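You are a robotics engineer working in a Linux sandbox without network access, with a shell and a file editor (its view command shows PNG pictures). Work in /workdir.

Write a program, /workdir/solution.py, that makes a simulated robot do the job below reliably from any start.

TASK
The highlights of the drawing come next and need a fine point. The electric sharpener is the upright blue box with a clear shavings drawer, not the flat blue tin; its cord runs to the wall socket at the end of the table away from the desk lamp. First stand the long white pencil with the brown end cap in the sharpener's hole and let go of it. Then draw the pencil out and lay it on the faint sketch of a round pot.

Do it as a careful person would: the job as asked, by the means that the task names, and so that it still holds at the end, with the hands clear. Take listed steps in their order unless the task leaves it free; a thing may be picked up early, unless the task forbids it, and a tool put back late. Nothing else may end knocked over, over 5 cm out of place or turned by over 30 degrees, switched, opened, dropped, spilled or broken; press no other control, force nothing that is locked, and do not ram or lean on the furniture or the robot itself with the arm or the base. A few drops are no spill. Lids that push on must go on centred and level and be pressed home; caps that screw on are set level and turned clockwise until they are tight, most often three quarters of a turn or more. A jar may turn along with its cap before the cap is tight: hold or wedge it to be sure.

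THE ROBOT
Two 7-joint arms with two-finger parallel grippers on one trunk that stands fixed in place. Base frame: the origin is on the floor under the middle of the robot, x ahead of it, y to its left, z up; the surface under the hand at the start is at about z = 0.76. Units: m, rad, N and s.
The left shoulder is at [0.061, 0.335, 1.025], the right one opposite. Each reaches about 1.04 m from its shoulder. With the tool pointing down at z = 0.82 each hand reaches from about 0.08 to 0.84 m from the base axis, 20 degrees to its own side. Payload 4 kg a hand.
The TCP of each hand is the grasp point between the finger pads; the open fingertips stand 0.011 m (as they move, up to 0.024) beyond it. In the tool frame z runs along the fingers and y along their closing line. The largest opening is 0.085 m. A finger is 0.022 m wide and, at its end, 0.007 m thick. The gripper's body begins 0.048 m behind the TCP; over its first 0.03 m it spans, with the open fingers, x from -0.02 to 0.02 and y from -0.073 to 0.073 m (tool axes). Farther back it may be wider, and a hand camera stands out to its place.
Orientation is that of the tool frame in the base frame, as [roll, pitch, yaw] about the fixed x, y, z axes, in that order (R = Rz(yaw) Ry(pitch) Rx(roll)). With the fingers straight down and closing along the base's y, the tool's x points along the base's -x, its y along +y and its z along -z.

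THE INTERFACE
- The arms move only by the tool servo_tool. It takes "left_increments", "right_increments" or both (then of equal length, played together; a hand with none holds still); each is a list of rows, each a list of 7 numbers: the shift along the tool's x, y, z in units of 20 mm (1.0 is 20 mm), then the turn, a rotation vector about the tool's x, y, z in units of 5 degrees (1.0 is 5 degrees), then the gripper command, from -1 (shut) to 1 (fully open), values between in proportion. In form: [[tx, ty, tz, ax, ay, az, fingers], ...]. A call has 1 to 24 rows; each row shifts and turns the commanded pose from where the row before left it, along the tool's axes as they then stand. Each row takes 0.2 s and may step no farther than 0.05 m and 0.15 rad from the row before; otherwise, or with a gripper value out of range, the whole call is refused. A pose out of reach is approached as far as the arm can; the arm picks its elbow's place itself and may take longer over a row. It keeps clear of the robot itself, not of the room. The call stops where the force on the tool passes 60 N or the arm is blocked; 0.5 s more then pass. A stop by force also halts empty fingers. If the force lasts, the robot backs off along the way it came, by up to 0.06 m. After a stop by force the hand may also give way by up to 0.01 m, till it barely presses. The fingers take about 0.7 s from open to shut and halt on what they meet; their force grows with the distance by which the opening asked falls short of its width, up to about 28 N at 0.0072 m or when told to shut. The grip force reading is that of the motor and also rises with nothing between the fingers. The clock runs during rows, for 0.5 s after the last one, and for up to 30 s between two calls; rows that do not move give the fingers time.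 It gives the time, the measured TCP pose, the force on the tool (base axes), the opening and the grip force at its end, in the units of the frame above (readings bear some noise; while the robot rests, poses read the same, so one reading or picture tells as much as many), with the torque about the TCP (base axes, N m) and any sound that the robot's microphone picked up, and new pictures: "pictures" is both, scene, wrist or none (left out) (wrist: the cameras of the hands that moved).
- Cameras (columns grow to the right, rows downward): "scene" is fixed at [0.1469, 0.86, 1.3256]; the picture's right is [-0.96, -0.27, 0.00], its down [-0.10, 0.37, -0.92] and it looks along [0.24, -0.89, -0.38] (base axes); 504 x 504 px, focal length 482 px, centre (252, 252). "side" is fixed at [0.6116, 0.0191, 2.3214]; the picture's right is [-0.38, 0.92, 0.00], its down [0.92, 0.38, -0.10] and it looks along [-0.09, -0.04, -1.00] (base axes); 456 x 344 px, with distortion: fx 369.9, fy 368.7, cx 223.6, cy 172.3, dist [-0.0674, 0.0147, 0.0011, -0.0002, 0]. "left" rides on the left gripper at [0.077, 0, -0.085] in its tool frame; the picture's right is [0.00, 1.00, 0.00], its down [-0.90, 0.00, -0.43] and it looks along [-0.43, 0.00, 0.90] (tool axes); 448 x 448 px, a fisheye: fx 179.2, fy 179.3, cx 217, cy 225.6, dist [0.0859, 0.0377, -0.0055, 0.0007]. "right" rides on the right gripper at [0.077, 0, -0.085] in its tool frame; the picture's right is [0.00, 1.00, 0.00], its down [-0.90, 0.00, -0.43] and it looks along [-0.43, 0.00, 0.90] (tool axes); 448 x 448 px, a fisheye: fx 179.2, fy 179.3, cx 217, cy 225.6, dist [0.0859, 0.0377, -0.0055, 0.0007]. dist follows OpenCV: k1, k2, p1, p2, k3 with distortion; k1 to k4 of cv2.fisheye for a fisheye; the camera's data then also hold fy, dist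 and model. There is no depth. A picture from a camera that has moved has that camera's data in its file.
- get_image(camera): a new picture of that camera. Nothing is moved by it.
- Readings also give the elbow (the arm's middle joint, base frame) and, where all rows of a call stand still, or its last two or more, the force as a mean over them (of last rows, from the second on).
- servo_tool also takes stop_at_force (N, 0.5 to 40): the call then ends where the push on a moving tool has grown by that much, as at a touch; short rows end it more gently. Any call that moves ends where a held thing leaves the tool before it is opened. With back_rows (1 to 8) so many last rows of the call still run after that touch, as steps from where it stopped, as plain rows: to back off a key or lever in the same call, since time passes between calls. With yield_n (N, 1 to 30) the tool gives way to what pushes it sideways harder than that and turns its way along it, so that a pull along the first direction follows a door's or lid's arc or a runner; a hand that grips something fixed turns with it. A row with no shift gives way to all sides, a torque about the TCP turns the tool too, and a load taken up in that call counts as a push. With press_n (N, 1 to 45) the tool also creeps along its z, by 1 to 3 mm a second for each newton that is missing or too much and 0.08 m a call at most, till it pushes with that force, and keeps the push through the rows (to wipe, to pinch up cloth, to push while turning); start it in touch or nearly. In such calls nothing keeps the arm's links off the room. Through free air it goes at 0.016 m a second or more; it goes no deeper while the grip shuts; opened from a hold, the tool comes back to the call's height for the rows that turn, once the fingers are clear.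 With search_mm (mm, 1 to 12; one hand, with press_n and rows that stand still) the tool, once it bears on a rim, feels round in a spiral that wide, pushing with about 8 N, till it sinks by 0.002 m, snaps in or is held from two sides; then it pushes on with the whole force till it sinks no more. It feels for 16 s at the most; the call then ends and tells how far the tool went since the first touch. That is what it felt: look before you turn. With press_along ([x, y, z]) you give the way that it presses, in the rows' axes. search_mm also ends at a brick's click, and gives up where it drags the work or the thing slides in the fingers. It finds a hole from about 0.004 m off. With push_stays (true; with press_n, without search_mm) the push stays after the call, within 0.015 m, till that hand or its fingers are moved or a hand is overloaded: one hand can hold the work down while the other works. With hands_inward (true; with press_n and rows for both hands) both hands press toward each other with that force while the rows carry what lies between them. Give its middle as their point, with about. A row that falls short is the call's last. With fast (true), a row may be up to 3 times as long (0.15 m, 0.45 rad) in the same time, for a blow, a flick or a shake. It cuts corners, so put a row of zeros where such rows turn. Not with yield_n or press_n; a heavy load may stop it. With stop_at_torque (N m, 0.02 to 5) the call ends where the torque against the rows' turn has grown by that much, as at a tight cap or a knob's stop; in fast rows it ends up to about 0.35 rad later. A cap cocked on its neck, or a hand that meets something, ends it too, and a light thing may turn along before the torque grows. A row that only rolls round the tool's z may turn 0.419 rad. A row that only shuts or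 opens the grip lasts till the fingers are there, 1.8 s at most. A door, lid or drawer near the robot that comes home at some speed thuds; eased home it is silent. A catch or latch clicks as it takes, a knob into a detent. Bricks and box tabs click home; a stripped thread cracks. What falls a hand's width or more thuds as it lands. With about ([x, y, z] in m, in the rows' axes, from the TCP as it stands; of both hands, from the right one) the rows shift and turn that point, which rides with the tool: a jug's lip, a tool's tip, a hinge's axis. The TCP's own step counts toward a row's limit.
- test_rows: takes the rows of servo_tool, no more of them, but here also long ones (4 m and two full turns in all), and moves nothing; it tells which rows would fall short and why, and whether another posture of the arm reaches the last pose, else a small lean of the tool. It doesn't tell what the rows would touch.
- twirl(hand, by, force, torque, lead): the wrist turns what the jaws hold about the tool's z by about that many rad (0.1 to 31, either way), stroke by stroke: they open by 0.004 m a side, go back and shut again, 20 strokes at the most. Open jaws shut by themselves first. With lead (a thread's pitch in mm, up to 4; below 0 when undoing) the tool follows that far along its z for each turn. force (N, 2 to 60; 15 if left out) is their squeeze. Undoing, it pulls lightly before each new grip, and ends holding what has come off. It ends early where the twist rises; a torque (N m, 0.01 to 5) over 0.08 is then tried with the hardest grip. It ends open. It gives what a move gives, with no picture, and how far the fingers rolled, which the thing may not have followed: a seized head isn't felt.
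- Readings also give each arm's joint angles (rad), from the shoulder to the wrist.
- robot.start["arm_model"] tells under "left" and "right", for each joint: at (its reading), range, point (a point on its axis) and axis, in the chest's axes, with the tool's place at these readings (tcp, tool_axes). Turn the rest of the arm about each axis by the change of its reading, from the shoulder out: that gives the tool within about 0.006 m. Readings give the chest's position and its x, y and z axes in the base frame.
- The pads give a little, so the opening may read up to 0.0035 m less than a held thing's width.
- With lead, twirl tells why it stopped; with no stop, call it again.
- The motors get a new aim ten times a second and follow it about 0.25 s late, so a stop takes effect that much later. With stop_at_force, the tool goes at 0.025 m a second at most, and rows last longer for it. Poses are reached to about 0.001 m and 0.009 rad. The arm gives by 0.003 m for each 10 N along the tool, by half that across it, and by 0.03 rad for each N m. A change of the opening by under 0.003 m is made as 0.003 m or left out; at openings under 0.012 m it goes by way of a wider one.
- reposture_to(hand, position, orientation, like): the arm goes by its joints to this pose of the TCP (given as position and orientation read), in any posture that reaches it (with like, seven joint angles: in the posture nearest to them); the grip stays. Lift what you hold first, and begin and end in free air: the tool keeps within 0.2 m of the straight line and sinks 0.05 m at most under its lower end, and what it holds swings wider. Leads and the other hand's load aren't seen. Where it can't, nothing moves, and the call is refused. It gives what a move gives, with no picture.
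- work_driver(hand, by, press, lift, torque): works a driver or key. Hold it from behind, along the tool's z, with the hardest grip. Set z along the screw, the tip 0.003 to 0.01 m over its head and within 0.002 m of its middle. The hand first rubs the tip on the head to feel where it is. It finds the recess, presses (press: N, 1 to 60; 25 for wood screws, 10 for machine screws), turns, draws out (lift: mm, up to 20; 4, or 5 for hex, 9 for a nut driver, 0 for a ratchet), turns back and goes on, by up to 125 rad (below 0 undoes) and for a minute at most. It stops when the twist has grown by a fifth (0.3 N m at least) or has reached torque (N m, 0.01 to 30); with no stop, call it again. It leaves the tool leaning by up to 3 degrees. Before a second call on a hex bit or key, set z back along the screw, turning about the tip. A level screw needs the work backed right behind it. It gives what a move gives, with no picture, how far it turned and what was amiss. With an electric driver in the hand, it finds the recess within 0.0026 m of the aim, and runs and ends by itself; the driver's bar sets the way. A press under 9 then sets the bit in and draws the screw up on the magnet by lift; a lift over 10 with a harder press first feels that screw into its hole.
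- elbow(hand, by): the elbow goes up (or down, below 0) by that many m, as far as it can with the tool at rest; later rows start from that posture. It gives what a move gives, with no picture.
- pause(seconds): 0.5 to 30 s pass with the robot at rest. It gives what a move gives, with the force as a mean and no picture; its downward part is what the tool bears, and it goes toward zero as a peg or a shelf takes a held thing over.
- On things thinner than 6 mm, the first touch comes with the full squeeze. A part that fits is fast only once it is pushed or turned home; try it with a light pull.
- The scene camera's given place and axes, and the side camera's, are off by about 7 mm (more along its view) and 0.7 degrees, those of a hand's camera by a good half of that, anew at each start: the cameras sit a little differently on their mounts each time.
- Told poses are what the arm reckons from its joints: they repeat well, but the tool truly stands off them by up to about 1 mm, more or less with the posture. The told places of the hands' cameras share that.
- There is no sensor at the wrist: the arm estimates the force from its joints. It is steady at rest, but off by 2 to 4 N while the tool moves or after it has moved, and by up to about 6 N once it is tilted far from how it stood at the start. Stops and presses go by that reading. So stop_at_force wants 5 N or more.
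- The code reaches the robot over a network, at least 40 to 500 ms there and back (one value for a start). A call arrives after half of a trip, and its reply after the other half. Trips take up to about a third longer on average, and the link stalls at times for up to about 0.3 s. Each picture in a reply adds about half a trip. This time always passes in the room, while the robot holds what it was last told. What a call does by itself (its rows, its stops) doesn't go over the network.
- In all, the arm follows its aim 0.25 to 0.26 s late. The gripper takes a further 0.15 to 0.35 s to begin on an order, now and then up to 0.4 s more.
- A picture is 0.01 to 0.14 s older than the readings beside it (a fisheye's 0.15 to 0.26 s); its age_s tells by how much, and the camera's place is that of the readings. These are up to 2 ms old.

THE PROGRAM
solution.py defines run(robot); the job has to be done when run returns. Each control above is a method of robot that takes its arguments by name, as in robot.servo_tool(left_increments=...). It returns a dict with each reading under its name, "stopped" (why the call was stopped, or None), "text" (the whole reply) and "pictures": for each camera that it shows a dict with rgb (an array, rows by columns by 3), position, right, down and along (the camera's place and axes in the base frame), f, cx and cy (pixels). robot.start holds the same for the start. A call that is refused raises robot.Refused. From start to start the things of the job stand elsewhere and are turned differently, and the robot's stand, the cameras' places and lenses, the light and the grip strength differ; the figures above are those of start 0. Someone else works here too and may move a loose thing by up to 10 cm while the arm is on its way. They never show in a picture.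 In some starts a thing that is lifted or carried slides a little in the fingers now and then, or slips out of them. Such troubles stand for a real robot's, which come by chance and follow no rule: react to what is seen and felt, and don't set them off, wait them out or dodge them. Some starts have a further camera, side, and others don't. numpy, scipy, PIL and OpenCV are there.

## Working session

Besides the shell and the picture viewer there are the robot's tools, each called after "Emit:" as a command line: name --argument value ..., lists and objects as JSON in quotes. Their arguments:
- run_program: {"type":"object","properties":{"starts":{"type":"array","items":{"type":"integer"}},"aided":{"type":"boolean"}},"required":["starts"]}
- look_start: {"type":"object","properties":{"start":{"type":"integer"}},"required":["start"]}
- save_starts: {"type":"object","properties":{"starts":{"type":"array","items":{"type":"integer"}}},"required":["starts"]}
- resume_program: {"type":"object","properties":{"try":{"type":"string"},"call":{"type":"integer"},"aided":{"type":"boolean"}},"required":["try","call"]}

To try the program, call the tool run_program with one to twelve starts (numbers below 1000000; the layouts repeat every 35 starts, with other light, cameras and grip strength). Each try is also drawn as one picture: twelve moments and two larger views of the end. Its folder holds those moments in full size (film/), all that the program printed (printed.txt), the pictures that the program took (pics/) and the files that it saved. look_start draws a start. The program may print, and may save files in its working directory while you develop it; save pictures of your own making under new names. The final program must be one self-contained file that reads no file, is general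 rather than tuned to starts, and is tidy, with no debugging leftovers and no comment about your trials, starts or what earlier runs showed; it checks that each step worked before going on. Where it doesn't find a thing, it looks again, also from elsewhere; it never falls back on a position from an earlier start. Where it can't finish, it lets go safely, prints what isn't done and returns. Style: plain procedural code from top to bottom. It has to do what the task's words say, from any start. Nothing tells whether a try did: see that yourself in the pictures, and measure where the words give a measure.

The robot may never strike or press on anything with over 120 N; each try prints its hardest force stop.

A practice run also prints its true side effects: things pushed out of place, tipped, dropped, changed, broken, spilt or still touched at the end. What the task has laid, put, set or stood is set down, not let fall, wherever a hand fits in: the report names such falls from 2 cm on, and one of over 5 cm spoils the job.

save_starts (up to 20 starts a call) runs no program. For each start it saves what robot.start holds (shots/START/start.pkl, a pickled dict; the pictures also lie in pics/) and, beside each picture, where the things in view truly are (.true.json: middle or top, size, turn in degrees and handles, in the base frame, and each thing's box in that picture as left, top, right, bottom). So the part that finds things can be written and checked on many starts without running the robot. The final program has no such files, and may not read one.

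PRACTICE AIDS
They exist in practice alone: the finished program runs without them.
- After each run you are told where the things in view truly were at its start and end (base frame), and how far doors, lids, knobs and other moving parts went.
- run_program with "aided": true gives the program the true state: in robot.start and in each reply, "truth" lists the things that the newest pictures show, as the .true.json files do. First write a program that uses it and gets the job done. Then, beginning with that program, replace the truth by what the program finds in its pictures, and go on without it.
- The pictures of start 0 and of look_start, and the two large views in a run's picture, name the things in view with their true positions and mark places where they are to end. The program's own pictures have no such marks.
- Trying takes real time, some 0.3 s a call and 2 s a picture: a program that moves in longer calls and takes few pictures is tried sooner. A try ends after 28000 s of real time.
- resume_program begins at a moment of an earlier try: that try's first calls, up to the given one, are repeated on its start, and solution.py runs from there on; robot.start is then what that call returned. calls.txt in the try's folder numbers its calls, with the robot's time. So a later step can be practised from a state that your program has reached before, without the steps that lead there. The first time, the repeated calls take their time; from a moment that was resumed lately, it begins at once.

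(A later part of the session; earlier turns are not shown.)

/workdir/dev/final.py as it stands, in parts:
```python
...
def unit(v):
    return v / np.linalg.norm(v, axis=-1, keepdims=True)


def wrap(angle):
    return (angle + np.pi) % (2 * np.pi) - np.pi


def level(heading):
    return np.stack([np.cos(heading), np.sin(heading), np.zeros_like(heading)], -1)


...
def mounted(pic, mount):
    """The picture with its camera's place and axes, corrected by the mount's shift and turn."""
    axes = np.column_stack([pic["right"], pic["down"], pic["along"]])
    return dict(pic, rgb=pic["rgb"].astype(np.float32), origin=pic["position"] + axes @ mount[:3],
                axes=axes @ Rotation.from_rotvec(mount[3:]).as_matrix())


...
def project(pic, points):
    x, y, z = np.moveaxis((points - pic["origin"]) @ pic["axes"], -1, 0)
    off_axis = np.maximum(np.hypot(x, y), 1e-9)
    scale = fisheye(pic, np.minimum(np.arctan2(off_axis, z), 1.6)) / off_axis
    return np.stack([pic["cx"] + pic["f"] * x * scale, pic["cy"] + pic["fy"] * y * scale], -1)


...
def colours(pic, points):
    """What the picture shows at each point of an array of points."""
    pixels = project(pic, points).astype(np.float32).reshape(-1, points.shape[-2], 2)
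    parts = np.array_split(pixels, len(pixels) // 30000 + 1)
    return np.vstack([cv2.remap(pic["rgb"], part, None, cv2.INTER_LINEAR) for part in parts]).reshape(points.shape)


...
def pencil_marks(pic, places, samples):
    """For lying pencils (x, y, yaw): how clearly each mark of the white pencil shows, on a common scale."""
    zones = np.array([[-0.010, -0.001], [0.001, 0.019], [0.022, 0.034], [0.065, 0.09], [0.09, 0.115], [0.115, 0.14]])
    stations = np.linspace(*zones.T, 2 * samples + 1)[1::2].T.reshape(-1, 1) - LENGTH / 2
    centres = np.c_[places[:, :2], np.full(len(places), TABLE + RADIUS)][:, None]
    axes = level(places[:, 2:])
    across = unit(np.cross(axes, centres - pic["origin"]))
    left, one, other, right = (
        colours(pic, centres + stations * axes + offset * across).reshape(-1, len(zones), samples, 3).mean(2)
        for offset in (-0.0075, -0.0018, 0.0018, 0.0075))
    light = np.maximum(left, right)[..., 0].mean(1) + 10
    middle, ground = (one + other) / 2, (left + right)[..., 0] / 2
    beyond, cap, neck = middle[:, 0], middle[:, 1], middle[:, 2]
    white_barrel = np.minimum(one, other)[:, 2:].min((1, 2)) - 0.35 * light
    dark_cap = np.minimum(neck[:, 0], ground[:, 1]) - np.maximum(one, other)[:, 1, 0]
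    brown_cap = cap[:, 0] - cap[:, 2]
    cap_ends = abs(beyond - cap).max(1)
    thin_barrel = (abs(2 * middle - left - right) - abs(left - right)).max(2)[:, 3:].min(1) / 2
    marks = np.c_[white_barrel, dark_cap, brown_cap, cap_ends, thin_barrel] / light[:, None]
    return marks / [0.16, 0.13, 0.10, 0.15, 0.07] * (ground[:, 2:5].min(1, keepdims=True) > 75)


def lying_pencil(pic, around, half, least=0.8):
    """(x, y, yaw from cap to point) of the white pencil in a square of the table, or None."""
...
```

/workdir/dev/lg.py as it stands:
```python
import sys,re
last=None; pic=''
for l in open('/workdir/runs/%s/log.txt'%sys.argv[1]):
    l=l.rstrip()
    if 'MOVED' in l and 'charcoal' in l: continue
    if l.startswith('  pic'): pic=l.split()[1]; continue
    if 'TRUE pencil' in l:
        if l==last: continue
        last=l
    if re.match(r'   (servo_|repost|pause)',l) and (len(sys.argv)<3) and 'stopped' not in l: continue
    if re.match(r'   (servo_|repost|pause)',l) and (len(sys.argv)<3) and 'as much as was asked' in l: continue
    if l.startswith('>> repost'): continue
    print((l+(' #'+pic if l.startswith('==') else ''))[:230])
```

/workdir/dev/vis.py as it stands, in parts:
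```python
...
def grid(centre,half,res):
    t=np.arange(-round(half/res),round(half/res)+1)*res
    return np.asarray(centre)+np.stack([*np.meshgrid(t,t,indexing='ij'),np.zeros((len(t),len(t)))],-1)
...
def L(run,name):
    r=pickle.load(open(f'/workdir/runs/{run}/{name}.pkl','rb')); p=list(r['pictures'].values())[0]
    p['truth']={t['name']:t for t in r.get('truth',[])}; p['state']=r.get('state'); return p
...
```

```bash
cd /workdir; sed -n 330,405p dev/final.py
```

```text
def lying_pencil(pic, around, half, least=0.8):
    """(x, y, yaw from cap to point) of the white pencil in a square of the table, or None."""
    def likeness(places, samples):
        return pencil_marks(pic, places, samples).clip(0.001, 4).prod(1)

    points = grid(around, TABLE + RADIUS, half, 0.002)
    red, _, blue = np.moveaxis(colours(pic, points), -1, 0)
    disc = cv2.getStructuringElement(cv2.MORPH_ELLIPSE, (9, 9))
    cap_like = np.min([cv2.morphologyEx(red, cv2.MORPH_BLACKHAT, disc),
                       cv2.dilate(blue, disc, iterations=2) - blue, red - blue], 0)
    cap_like *= cap_like == cv2.dilate(cap_like, np.ones((2, 2)))
    caps = points.reshape(-1, 3)[np.argsort(-cap_like.ravel())[:400]]
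    yaws = np.arange(0, 2 * np.pi, 0.04)
    guesses = caps[:, None] + (LENGTH / 2 - 0.01) * level(yaws)
    guesses[..., 2] = yaws
    scores = likeness(guesses.reshape(-1, 3), 2).reshape(len(caps), -1)
    nudges = np.mgrid[-2:3, -2:3, -2:3].reshape(3, -1).T * [1, 1, 6]
    places = []
    for i in np.argsort(-scores.max(1))[:16]:
        place = guesses[i, scores[i].argmax()]
        for step in (0.002, 0.002, 0.001, 0.0005):
            tries = place + step * nudges
            place = tries[likeness(tries, 8).argmax()]
        places.append(place)
    weakest = pencil_marks(pic, np.array(places), 8).min(1)
    return places[weakest.argmax()] if weakest.max() > least else None


def held_pencil(hand):
    """The point's place in the tool frame and the pencil's tilt out of the tool's -x, for a square grip.

    The camera sees both ends of the barrel past the fingers; their known distance gives the tilt.
    """
    pic, (position, axes) = look(hand), pose(hand)
    x, y, surface = np.arange(0.07, -0.135, -0.00025), np.arange(-32, 33) * 0.00025, PINCH - RADIUS
    strip = colours(pic, position + np.stack(np.broadcast_arrays(x[:, None], y, surface), -1) @ axes.T)
    red, _, blue = strip[:, 24:41].mean(1).T
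    start = np.argmax(gaussian_filter1d(blue, 3, order=1) * (x > 0.01))
    white = 2 * blue - red
    drop = minimum_filter1d(white, 61, origin=30) - np.roll(gaussian_filter1d(white, 6), -20)
    rough = np.argmax(drop * (abs(x[start] - x - (BARREL_END - BARREL_START)) < 0.025))
    end = rough + np.argmin(gaussian_filter1d(white, 5, order=1)[rough:rough + 24])
    if end - start < 300:
        raise Setback("the pencil's ends are not seen in the hand")
    edges = gaussian_filter1d(strip[end - 40:end - 8].min(-1).mean(0), 2, order=1)
    sideways = y[18 + np.argmax(edges[4:-32].clip(0) * -edges[32:-4])]
    eye = (pic["origin"] - position) @ axes
    tilts, ray = np.linspace(-0.25, 0.25, 501), x[[start, end], None] - eye[0]
    ends = eye[0] + ray * (surface - eye[2] - tilts * eye[0]) / (surface - eye[2] + tilts * ray)
    best = np.argmin(abs((ends[0] - ends[1]) * np.hypot(1, tilts) - (BARREL_END - BARREL_START)))
    along = ends[1, best] - (LENGTH - BARREL_END)
    return np.array([along, sideways, PINCH - tilts[best] * along]), tilts[best], pic


def standing_pencil(pics, mouth):
    """The cap end's place and the direction to the point of a pencil seated in the hole, or None."""
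    paint = np.array([[0.0162, 0.66, 0.54, 0.36], [0.0178, 0.27, 0.25, 0.22],
                      [0.0192, 0.27, 0.25, 0.22], [0.0215, 1.0, 1.0, 1.0]])
    stations = np.arange(0.002, 0.034, 0.001)
    tints = np.stack([np.interp(stations, paint[:, 0], channel) for channel in paint.T[1:]], -1)
    lean_x, lean_y, lift = np.mgrid[-0.2:0.2:0.006, -0.2:0.2:0.006, -0.003:0.0031:0.001].reshape(3, -1, 1, 1)
    axes = -unit(np.concatenate([lean_x, lean_y, np.ones_like(lift)], -1))
    caps = mouth - 0.015 * UP - (LENGTH - HOLE_DEPTH + 0.015 + lift) * axes
    misfits = []
    for pic in pics:
        across = unit(np.cross(axes, caps - pic["origin"]))
        facing = np.cross(axes, across)
        lines = [caps + stations[:, None] * axes + RADIUS * (np.cos(a) * facing + np.sin(a) * across)
                 for a in (-0.7, 0.0, 0.7)]
        misfits.append(np.hstack([np.log((colours(pic, line) + 5) / tints) for line in lines]).std(1).mean(1))
    best = np.argmin(np.sum(misfits, 0))
    return (caps[best, 0], axes[best, 0]) if np.mean(misfits, 0)[best] < 0.29 else None
```

```bash
cd /workdir; python3 dev/lg.py 007_start0 | head -60; python3 dev/lg.py 007_start2 | head -70
```

```text
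   TRUE pencil [ 0.255 -0.135  0.764] -4.0 0
   TRUE sharpener [ 0.886 -0.376  0.825]
   TRUE pot sketch [0.652 0.249 0.76 ]
== bare_spot [0.36  0.036 0.76 ] 0.0s #1
== fit_mount [ 0.007   0.0016  0.0004 -0.001  -0.0014 -0.007 ] 1.1s #5
>> find_pencil (right, left)
== lying_pencil None 1.8s #6
== lying_pencil None 1.4s #7
== lying_pencil None 1.5s #8
== lying_pencil None 1.4s #9
== lying_pencil None 1.6s #10
== lying_pencil None 1.9s #11
== lying_pencil None 2.1s #12
== lying_pencil None 1.4s #13
== lying_pencil None 1.6s #14
== lying_pencil None 1.6s #15
== lying_pencil None 1.5s #16
== lying_pencil None 1.9s #17
>> find_mouth (right)
== mouth_in [ 0.889 -0.377  0.867] 0.6s #18
== mouth_in [ 0.887 -0.377  0.867] 0.1s #19
== mouth_in [ 0.8868 -0.3774  0.867 ] 0.2s #19
== mouth_in [ 0.889 -0.376  0.867] 0.2s #20
== mouth_in [ 0.8888 -0.3762  0.867 ] 0.2s #20
== measure_mouth [ 0.8887 -0.3767  0.8651] 0.7s #20
>> find_standing_pencil (right, [ 0.8887 -0.3767  0.8651])
== standing_pencil None 2.7s #22
>> let_go (right, [0.36  0.036 0.76 ])
>> let_go (left, [0.36  0.036 0.76 ])
>> find_pencil (right, left)
== lying_pencil None 1.8s #23
== lying_pencil None 1.3s #24
== lying_pencil None 1.8s #25
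== lying_pencil None 1.5s #26
== lying_pencil None 1.3s #27
== lying_pencil None 1.2s #28
== lying_pencil None 1.6s #29
== lying_pencil None 1.3s #30
== lying_pencil None 1.3s #31
== lying_pencil [0.6325 0.0557 0.04  ] 1.4s #32
>> pick_up (right, [0.6325 0.0557 0.04  ], 0.053, 3.1416, 1.5708)
== lying_pencil None 1.3s #33
!! pick_up the pencil is not where it was seen
>> let_go (right, [0.36  0.036 0.76 ])
>> let_go (left, [0.36  0.036 0.76 ])
>> find_pencil (right, left)
== lying_pencil None 2.2s #34
== lying_pencil None 1.6s #35
== lying_pencil None 1.7s #36
== lying_pencil None 1.7s #37
== lying_pencil None 1.5s #38
== lying_pencil None 1.6s #39
== lying_pencil [ 0.2609 -0.1411  6.177 ] 1.8s #40
>> pick_up (right, [ 0.2609 -0.1411  6.177 ], 0.053, 3.1416, 1.5708)
== lying_pencil [ 0.2634 -0.1346  6.21  ] 1.2s #41
== lying_pencil [ 0.2586 -0.135   6.182 ] 1.5s #42
== touch_table True 0.0s #42
>> find_mouth (right)
   TRUE pencil [ 0.635 -0.24   0.968] -180.0 44
== mouth_in [ 0.889 -0.377  0.867] 0.5s #43
   TRUE pencil [ 0.303 -0.225  0.764] 6.0 0
   TRUE sharpener [ 0.852 -0.313  0.825]
   TRUE pot sketch [0.652 0.199 0.76 ]
== bare_spot [ 0.348 -0.02   0.76 ] 0.0s #1
== fit_mount [-0.0021 -0.0027  0.0019  0.0017  0.003   0.0002] 0.7s #5
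>> find_pencil (right, left)
== lying_pencil [ 0.3013 -0.2254  0.086 ] 1.8s #6
>> shift (right, left, [ 0.3013 -0.2254  0.086 ], ([ 0.348 -0.02   0.76 ]))
>> pick_up (right, [ 0.3013 -0.2254  0.086 ], 0.081, 3.1416, 1.5708)
== lying_pencil [ 0.3012 -0.2244  0.078 ] 1.4s #7
== lying_pencil [ 0.2992 -0.2239  0.114 ] 1.6s #8
== touch_table True 0.0s #8
>> set_down (right, [ 0.348 -0.02   0.76 ])
== touch_table True 0.0s #8
   TRUE pencil [ 0.351 -0.019  0.764] 5.0 0
== lying_pencil [ 0.3489 -0.0182  0.07  ] 1.7s #9
>> pick_up (right, [ 0.3489 -0.0182  0.07  ], 0.053, 3.1416, 1.5708)
== lying_pencil [ 0.3489 -0.0187  0.072 ] 1.7s #10
== lying_pencil [ 0.3494 -0.0182  0.072 ] 1.8s #11
== touch_table True 0.0s #11
>> find_mouth (right)
   TRUE pencil [ 0.632 -0.24   0.964] -180.0 45
== mouth_in [ 0.85  -0.311  0.867] 0.6s #12
   TRUE pencil [ 0.776 -0.393  0.96 ] -178.0 62
== mouth_in [ 0.85  -0.311  0.867] 0.1s #13
== mouth_in [ 0.8502 -0.3112  0.867 ] 0.2s #13
   TRUE pencil [ 0.77  -0.232  0.959] -178.0 62
== mouth_in [ 0.85  -0.311  0.867] 0.1s #14
== mouth_in [ 0.85   -0.3112  0.867 ] 0.1s #14
== measure_mouth [ 0.8501 -0.3112  0.867 ] 0.6s #14
>> insert (right, [ 0.8501 -0.3112  0.867 ])
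   TRUE pencil [ 0.85  -0.31   0.972] -5.0 91
== held_pencil ([-0.1121 -0.0005  0.0208], 0.007, pic) 0.0s #15
   TRUE pencil [ 0.85  -0.31   0.955] -5.0 91
== held_pencil ([-0.1121 -0.0005  0.0211], 0.01, pic) 0.0s #16
   TRUE pencil [ 0.849 -0.312  0.956] -173.0 90
== held_pencil ([-0.1124 -0.0005  0.0211], 0.01, pic) 0.0s #17
== rim_shows True 0.0s #17
   TRUE pencil [ 0.85  -0.312  0.906] -25.0 91
== rim_shows True 0.0s #18
>> find_standing_pencil (right, [ 0.8501 -0.3112  0.867 ])
   TRUE pencil [ 0.85  -0.313  0.906] -2.0 91
== standing_pencil ([ 0.8474 -0.3115  0.988 ], [ 0.02    0.002  -0.9998]) 2.0s #20
>> draw_out (right, [ 0.8474 -0.3115  0.988 ], [ 0.02    0.002  -0.9998])
>> find_sketch (left)
   TRUE pencil [ 0.58  -0.156  0.967] -163.0 51
== sketch_in [0.654 0.186 0.76 ] 0.1s #21
>> set_down (right, [0.654 0.186 0.76 ])
== touch_table True 0.0s #21
   TRUE pencil [0.653 0.186 0.764] 61.0 0
== lying_pencil None 2.2s #22
>> find_pencil (right, left)
== lying_pencil None 1.3s #23
== lying_pencil None 1.5s #24
== lying_pencil None 1.9s #25
== lying_pencil None 1.5s #26
== lying_pencil None 1.8s #27
== lying_pencil None 1.6s #28
== lying_pencil None 1.4s #29
== lying_pencil None 1.6s #30
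== lying_pencil None 2.0s #31
== lying_pencil None 2.0s #32
== lying_pencil None 1.8s #33
== lying_pencil None 1.6s #34
>> find_mouth (right)
== mouth_in [ 0.851 -0.312  0.867] 0.5s #35
== mouth_in [ 0.85  -0.311  0.867] 0.1s #36
== mouth_in [ 0.8502 -0.3114  0.867 ] 0.2s #36
== mouth_in [ 0.85  -0.311  0.867] 0.2s #37
== mouth_in [ 0.85   -0.3112  0.867 ] 0.2s #37
```

```bash
cd /workdir/dev; cat > t17.py <<'E'
import vis, final as F, numpy as np, cv2
from t16h import strip
np.set_printoptions(precision=2,suppress=True,linewidth=200)
ims=[]
for run,mount,ns,x in (('007_start0',[0.007,0.0016,0.0004,-0.001,-0.0014,-0.007],[6,7,8,41,42],[0.255,-0.135,np.radians(-4)]),('007_start2',[-0.0021,-0.0027,0.0019,0.0017,0.003,0.0002],[22,23,25,28],[0.653,0.186,np.radians(61)])):
    for n in ns:
        p=F.mounted(vis.L(run,'p%03d'%n),np.array(mount)); x=np.array(x)
        print(run,n,F.pencil_marks(p,x[None],8)[0], F.lying_pencil(p,x,0.15,0.0))
        ims.append(cv2.resize(strip(p,x),None,fx=1.5,fy=1.5))
    cv2.imwrite('/workdir/view/%s.png'%run,vis.L(run,'p%03d'%ns[0])['rgb'][...,::-1])
while len(ims)%3: ims.append(0*ims[0])
z=np.vstack([np.hstack(ims[i:i+3]) for i in range(0,len(ims),3)])
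b=np.hstack([cv2.imread('/workdir/view/%s.png'%r) for r in('007_start0','007_start2')]); b=cv2.resize(b,(z.shape[1],z.shape[1]//2))
cv2.imwrite('/workdir/view/z.png',np.vstack([z,b]))
E
cat > t16h.py <<'E'
import final as F, numpy as np
def strip(p,x):
    u=F.level(np.float64(x[2])); v=np.cross(F.UP,u); c=np.array([x[0],x[1],0.7636])
    b,a=np.meshgrid(np.arange(-0.03,0.03,0.0007),np.arange(-0.105,0.105,0.0007),indexing='ij')
    im=F.colours(p,c+a[...,None]*u+b[...,None]*v).clip(0,255).astype(np.uint8)[...,::-1].copy(); im[0]=0; im[:,0]=0
    return im
E
python3 t17.py
```

```text
007_start0 6 [ 1.61 -0.1   3.48  2.48  5.2 ] [ 0.26 -0.14  6.18]
007_start0 7 [-0. -0.  0.  0.  0.] [ 0.16 -0.08  5.64]
007_start0 8 [0.82 0.07 2.57 1.84 1.8 ] [ 0.26 -0.14  6.2 ]
007_start0 41 [ 2.71  0.35  2.9   0.69 10.01] [ 0.26 -0.14  6.2 ]
007_start0 42 [1.87 0.11 2.68 1.17 8.8 ] [ 0.26 -0.13  6.19]
007_start2 22 [ 2.17 -0.42  1.02  2.95 -0.1 ] [0.65 0.19 1.06]
007_start2 23 [-0.  0.  0.  0. -0.] [0.62 0.14 0.84]
007_start2 25 [2.51 0.01 0.68 3.17 0.8 ] [0.65 0.19 1.05]
007_start2 28 [-0. -0.  0.  0.  0.] [0.63 0.29 5.96]
```

View /workdir/view/z.png

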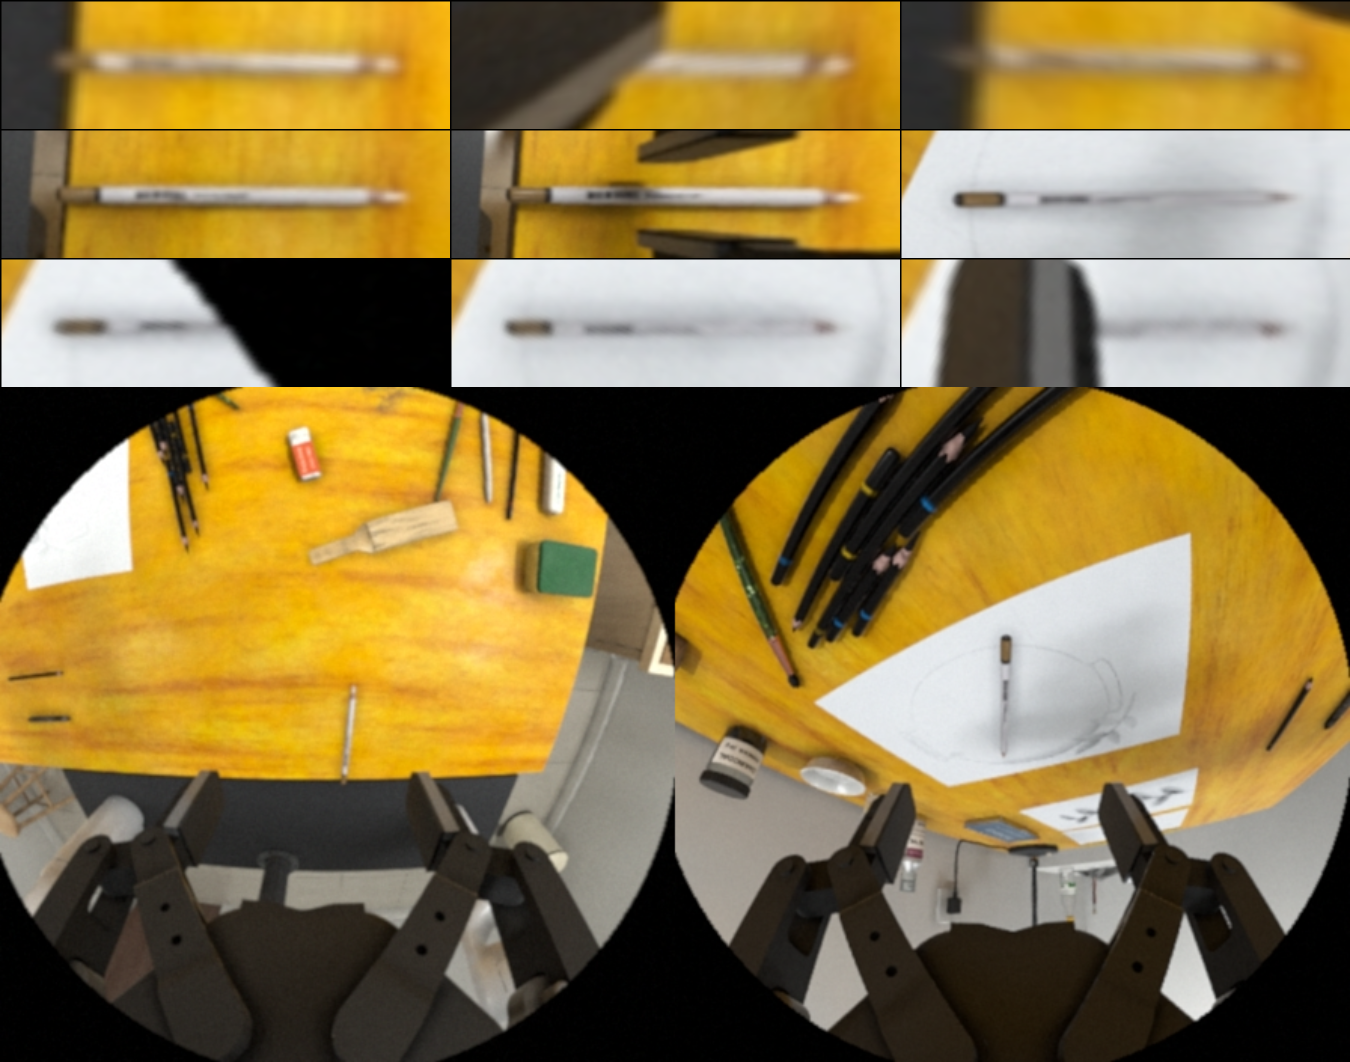

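```bash
cd /workdir/dev; cat > ds.py <<'E'
"""dataset of (tag, pic, true place or None)"""
import vis, final as F, numpy as np, glob, re, pickle, os
def tr(t): return np.array([*t['centre'][:2],np.radians(t['yaw'])])
def items(old=True,pat='0*'):
    out=[]
    if old:
      for run in vis.RUNS:
        for n in ['a_right','b_cal0','b_cal1','b_cal2','b_cal3','c_ring0','d_high0','d_mid0','d_low0','i_stand0','m_end','a_left','e_45']:
            if not os.path.exists(f'/workdir/runs/{run}/{n}.pkl'): continue
            t=None if n[0] in 'ei' else tr(vis.L(run,'d_low0' if n[0]<'k' else 'm_end')['truth']['white charcoal pencil'])
            out.append((run,n,vis.mount(run)*('left' not in n),t))
    for lg in sorted(glob.glob('/workdir/runs/%s/log.txt'%pat)):
        run=lg.split('/')[-2]
        if run<'007': continue
        mounts={'left':np.zeros(6),'right':np.zeros(6)}; t=None; cam=None
        for l in open(lg):
            if l.startswith('  pic'): n,cam='p%03d'%int(l.split()[1]),l.split()[2]
            elif l.startswith('== fit_mount') and '[' in l: mounts[cam]=np.array(l[l.index('[')+1:l.index(']')].split(),float)
            elif 'TRUE pencil' in l:
                c=np.array(l[l.index('[')+1:l.index(']')].split(),float); yaw=float(l[l.index(']')+1:].split()[0])
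                t=np.array([c[0],c[1],np.radians(yaw)]) if abs(c[2]-0.764)<0.01 else None
            elif l.startswith('== lying_pencil'): out.append((run,n,mounts[cam],t))
    return out
def load(it): return F.mounted(vis.L(it[0],it[1]),it[2])
E
cat > t18.py <<'E'
import vis, final as F, numpy as np, cv2, ds, sys, pickle
from t16h import strip
from multiprocessing import Pool
np.set_printoptions(precision=2,suppress=True,linewidth=200)
def one(it):
    p=ds.load(it); t=it[3]
    r,s=F.lying_pencil(p,p['origin'],0.36)
    ok=t is not None and np.linalg.norm(r[:2]-t[:2])<0.02 and abs(F.wrap(r[2]-t[2]))<0.3
    vis_=False;d=0
    if t is not None:
        ends=np.array([*t[:2],0.7636])+np.array([[-0.08],[0],[0.06]])*F.level(t[2]); u,v=((F.project(p,ends)-[p['cx'],p['cy']])/p['f']).T
        vis_=bool(((np.hypot(u,v)<1.15)&((v<0.6)|(abs(u)<0.35)&(v<0.9))).all()) and abs(t[:2]-p['origin'][:2]).max()<0.3; d=np.linalg.norm(ends[1]-p['origin'])
    return dict(it=it,r=r,s=s,ok=ok,vis=vis_,d=d,m=F.pencil_marks(p,r[None],8)[0],im=strip(p,r),imt=None if t is None else strip(p,t))
if __name__=='__main__':
    res=Pool(2).map(one,ds.items(),4); pickle.dump(res,open('/tmp/t18.pkl','wb'))
E
cat > t18r.py <<'E'
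import pickle,numpy as np,cv2,final as F
np.set_printoptions(precision=2,suppress=True,linewidth=200)
res=pickle.load(open('/tmp/t18.pkl','rb'))
T=sorted([x for x in res if x['ok']],key=lambda x:x['s']); Fa=sorted([x for x in res if not x['ok']],key=lambda x:-x['s']); M=[x for x in res if x['vis'] and not x['ok']]
print(len(T),len(Fa),len(M)); ims=[]
for name,L,k in(('true',T[:10],'im'),('false',Fa[:10],'im'),('missed',M[:10],'imt')):
    for x in L: print(name,x['it'][0][2:],x['it'][1],'d%.2f'%x['d'],'%.2f'%x['s'],x['m'], x['r'] if name=='false' else ''); ims.append(x[k])
    while len(ims)%5: ims.append(0*ims[0])
cv2.imwrite('/workdir/view/z.png',np.vstack([np.hstack(ims[i:i+5]) for i in range(0,len(ims),5)]))
for lo,hi in((0,.14),(.14,.22),(.22,.34),(.34,1)):
    E=np.array([[(x['r'][:2]-x['it'][3][:2])@F.level(x['it'][3][2]+a)[:2]*1000 for a in(0,np.pi/2)]+[np.degrees(F.wrap(x['r'][2]-x['it'][3][2])),x['s']] for x in T if lo<x['d']<=hi])
    if len(E): print(lo,hi,len(E),'mean',E.mean(0),'std',E.std(0),'absmax',abs(E).max(0),'min s %.2f'%E[:,3].min())
E
cp final.py final_v1.py
python3 - <<'E'
s=open('final.py').read()
a=s.index('    white_barrel = np.minimum(one'); b=s.index('def lying_pencil')
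s=s[:a]+'''    white_barrel = np.minimum(one, other)[:, 2:].min((1, 2)) - 0.35 * light
    dark_cap = neck[:, 0] - np.maximum(one, other)[:, 1, 0]
    brown_cap = cap[:, 0] - cap[:, 2]
    lone_cap = np.minimum(np.minimum(left, right)[:, 1, 0], beyond[:, 0]) - np.maximum(one, other)[:, 1, 0]
    thin_barrel = (middle - np.maximum(left, right))[:, 2:, 2].min(1)
    marks = np.c_[white_barrel, dark_cap, brown_cap, np.maximum(lone_cap, thin_barrel)] / light[:, None]
    return marks / [0.16, 0.13, 0.10, 0.2] * (ground[:, 3:5].min(1, keepdims=True) > 75)


'''+s[b:]
s=s.replace('''    return places[weakest.argmax()] if weakest.max() > least else None''','''    return places[weakest.argmax()], weakest.max()''')
open('final.py','w').write(s)
E
export OMP_NUM_THREADS=1; time python3 t18.py; python3 t18r.py
```

```text
111 158 46
true 7_start2 p046 d0.41 1.02 [3.09 2.64 1.02 1.9 ] 
true 7_start2 p063 d0.41 1.02 [2.76 2.5  1.02 2.07] 
true 7_start2 p080 d0.41 1.07 [3.07 2.53 1.07 1.85] 
true 7_start2 p097 d0.41 1.08 [2.98 2.46 1.08 1.97] 
true 7_start2 p029 d0.41 1.08 [3.01 2.56 1.08 1.93] 
true 5_start1 b_cal2 d0.45 1.09 [1.09 1.49 5.22 1.8 ] 
true 7_start2 p114 d0.41 1.12 [3.18 2.65 1.12 1.95] 
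true 6_start9 a_right d0.41 1.46 [1.64 1.46 3.84 1.7 ] 
true 7_start2 p006 d0.39 1.51 [1.76 1.51 4.29 1.94] 
true 6_start7 m_end d0.24 1.54 [2.98 2.63 1.54 1.75] 
false 6_start10 d_mid0 d0.21 2.60 [4.35 3.61 4.   2.6 ] [ 0.66 -0.42  0.09]
false 5_start4 i_stand0 d0.00 2.07 [5.27 3.97 3.74 2.07] [ 1.11 -0.39  3.53]
false 5_start19 a_right d0.45 1.96 [1.96 2.95 2.   2.12] [ 0.24 -0.13  5.76]
false 6_start3 i_stand0 d0.00 1.95 [1.95 2.24 4.05 2.15] [ 1.09 -0.51  0.33]
false 6_start5 i_stand0 d0.00 1.79 [2.02 3.07 1.82 1.79] [ 1.06 -0.27  5.37]
false 5_start1 c_ring0 d0.60 1.72 [1.77 1.72 3.78 1.84] [ 1.14 -0.35  6.27]
false 6_start8 i_stand0 d0.00 1.67 [1.94 3.1  1.7  1.67] [ 1.05 -0.28  5.34]
false 6_start10 i_stand0 d0.00 1.63 [1.63 1.83 3.58 2.1 ] [ 1.08 -0.49  5.86]
false 6_start5 m_end d0.24 1.56 [2.77 2.76 1.84 1.56] [0.67 0.28 0.22]
false 6_start8 b_cal1 d0.48 1.54 [1.62 2.21 2.26 1.54] [ 0.23 -0.53  4.71]
missed 5_start19 a_right d0.45 1.96 [1.96 2.95 2.   2.12] 
missed 6_start10 b_cal0 d0.38 0.79 [1.19 2.56 3.08 0.79] 
missed 6_start10 d_mid0 d0.21 2.60 [4.35 3.61 4.   2.6 ] 
missed 6_start5 a_right d0.48 0.65 [0.87 3.34 3.49 0.65] 
missed 6_start5 m_end d0.24 1.56 [2.77 2.76 1.84 1.56] 
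missed 6_start8 b_cal2 d0.48 0.87 [0.95 3.1  4.55 0.87] 
missed 7_start0 p007 d0.44 0.33 [0.9  0.78 5.11 0.33] 
missed 7_start0 p024 d0.44 0.47 [0.47 0.47 5.02 0.58] 
missed 7_start0 p035 d0.44 0.28 [0.32 0.28 4.95 0.51] 
missed 7_start2 p008 d0.14 1.49 [1.5  2.74 1.49 2.03] 
0.14 0.22 36 mean [0.78 0.52 0.14 2.44] std [1.64 0.98 0.64 0.32] absmax [3.78 2.39 1.53 2.87] min s 1.57
0.22 0.34 37 mean [ 0.65 -0.78 -0.88  2.12] std [1.69 5.41 4.14 0.47] absmax [ 4.1  13.45 10.68  3.07] min s 1.54
0.34 1 38 mean [-1.28 -2.89 -0.82  1.82] std [2.33 5.08 2.29 0.48] absmax [ 7.33 14.95  6.68  2.69] min s 1.02
real	3m34.038s
user	6m12.150s
sys	0m42.559s
```

View /workdir/view/z.png

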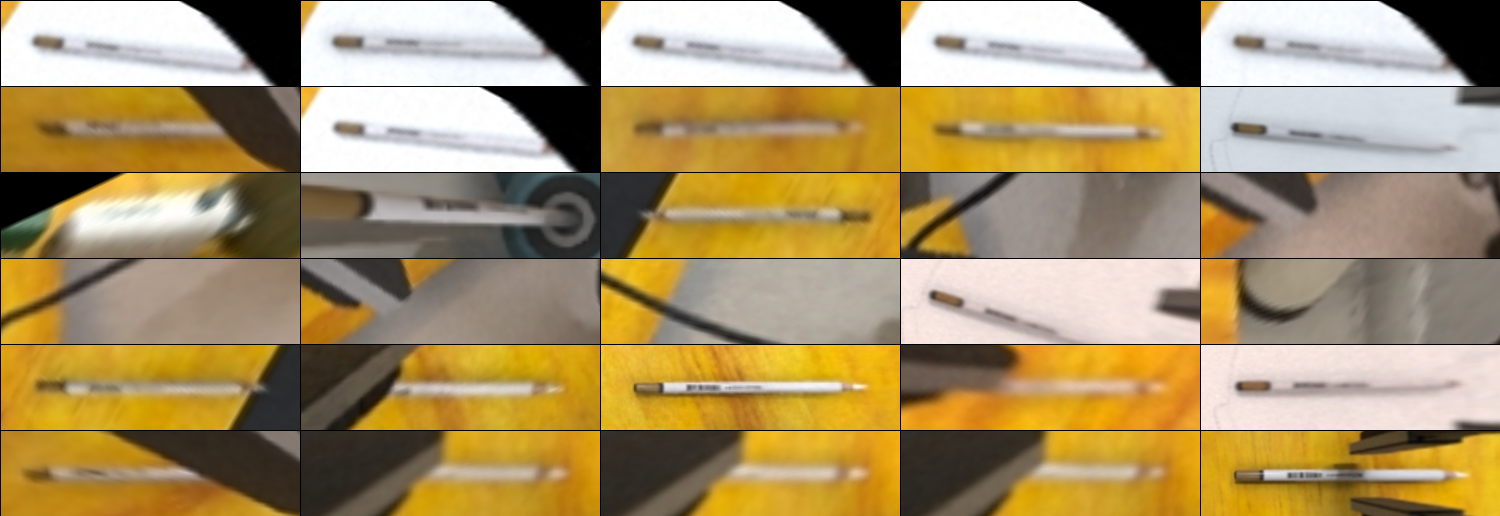

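```bash
cd /workdir/dev
cat > t19.py <<'E'
import vis, final as F, numpy as np, cv2, ds, pickle
np.set_printoptions(precision=2,suppress=True,linewidth=220)
res=pickle.load(open('/tmp/t18.pkl','rb'))
st=np.arange(-0.009,0.172,0.003); rows={}
for x in res:
    if not x['ok']: continue
    it=x['it']; p=ds.load(it); t=it[3].copy(); paper=t[0]>0.6
    if not paper: t=x['r']
    c=np.array([*t[:2],0.7636]); u=F.level(t[2]); a=F.unit(np.cross(u,c-p['origin']))
    l,o1,o2,r=(F.colours(p,(c+(st[:,None]-0.081)*u+k*a)[None])[0] for k in(-0.0075,-0.0015,0.0015,0.0075))
    light=np.median(np.maximum(l,r)[:,0])
    rows.setdefault((paper,0 if x['d']<0.2 else 1 if x['d']<0.34 else 2),[]).append(np.array([(o1+o2)/2,(l+r)/2])/light)
import matplotlib; matplotlib.use('Agg'); import matplotlib.pyplot as plt
f,ax=plt.subplots(len(rows),1,figsize=(12,2.2*len(rows)))
for a,(k,v) in zip(ax,sorted(rows.items())):
    v=np.array(v)
    for c,col in enumerate('rgb'):
        a.plot(st*1000,np.median(v[:,0,:,c],0),col); a.fill_between(st*1000,*np.percentile(v[:,0,:,c],[10,90],axis=0),color=col,alpha=.15); a.plot(st*1000,np.median(v[:,1,:,c],0),col+':')
    a.set_title(str(k)+str(len(v)),fontsize=8); a.grid(); a.set_ylim(0,1.1)
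plt.tight_layout(); plt.savefig('/workdir/view/z.png',dpi=80)
E
python3 t19.py
```

```text
Traceback (most recent call last):
  File "/workdir/dev/t19.py", line 13, in <module>
    import matplotlib; matplotlib.use('Agg'); import matplotlib.pyplot as plt
    ^^^^^^^^^^^^^^^^^
ModuleNotFoundError: No module named 'matplotlib'
```

View /workdir/view/z.png

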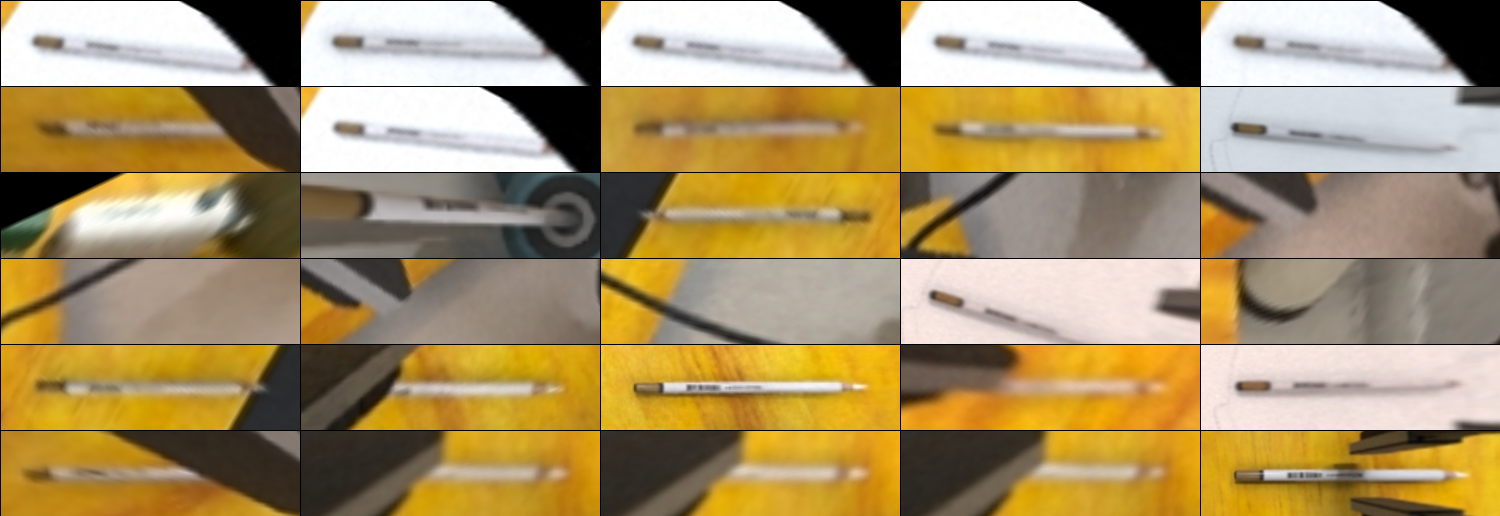

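```bash
cd /workdir/dev; python3 - <<'E'
s=open('t19.py').read()
s=s[:s.index('import matplotlib')]+'''
im=np.full((200*len(rows),1200,3),255,np.uint8)
for i,(k,v) in enumerate(sorted(rows.items())):
    v=np.array(v); Y=lambda y:(200*i+195-170*np.clip(y,0,1.12)).astype(int); X=(60+6*st*1000).astype(int)
    for g in np.arange(0,1.01,0.2): cv2.line(im,(0,int(Y(np.array(g)))),(1200,int(Y(np.array(g)))),(215,215,215))
    for g in range(0,171,10): cv2.line(im,(60+6*g,200*i),(60+6*g,200*i+195),(215,215,215)); cv2.putText(im,str(g),(50+6*g,200*i+193),0,0.35,(0,0,0))
    for c,col in enumerate([(0,0,255),(0,160,0),(255,0,0)]):
        cv2.polylines(im,[np.c_[X,Y(np.median(v[:,0,:,c],0))].astype(np.int32)],False,col,2); cv2.polylines(im,[np.c_[X,Y(np.median(v[:,1,:,c],0))].astype(np.int32)],False,col,1)
    cv2.putText(im,'paper%d d%d n%d'%(*k,len(v)),(1090,200*i+100),0,0.4,(0,0,0))
cv2.imwrite('/workdir/view/z.png',im)
'''
open('t19.py','w').write(s)
E
python3 t19.py
```

```text
(no output)
```

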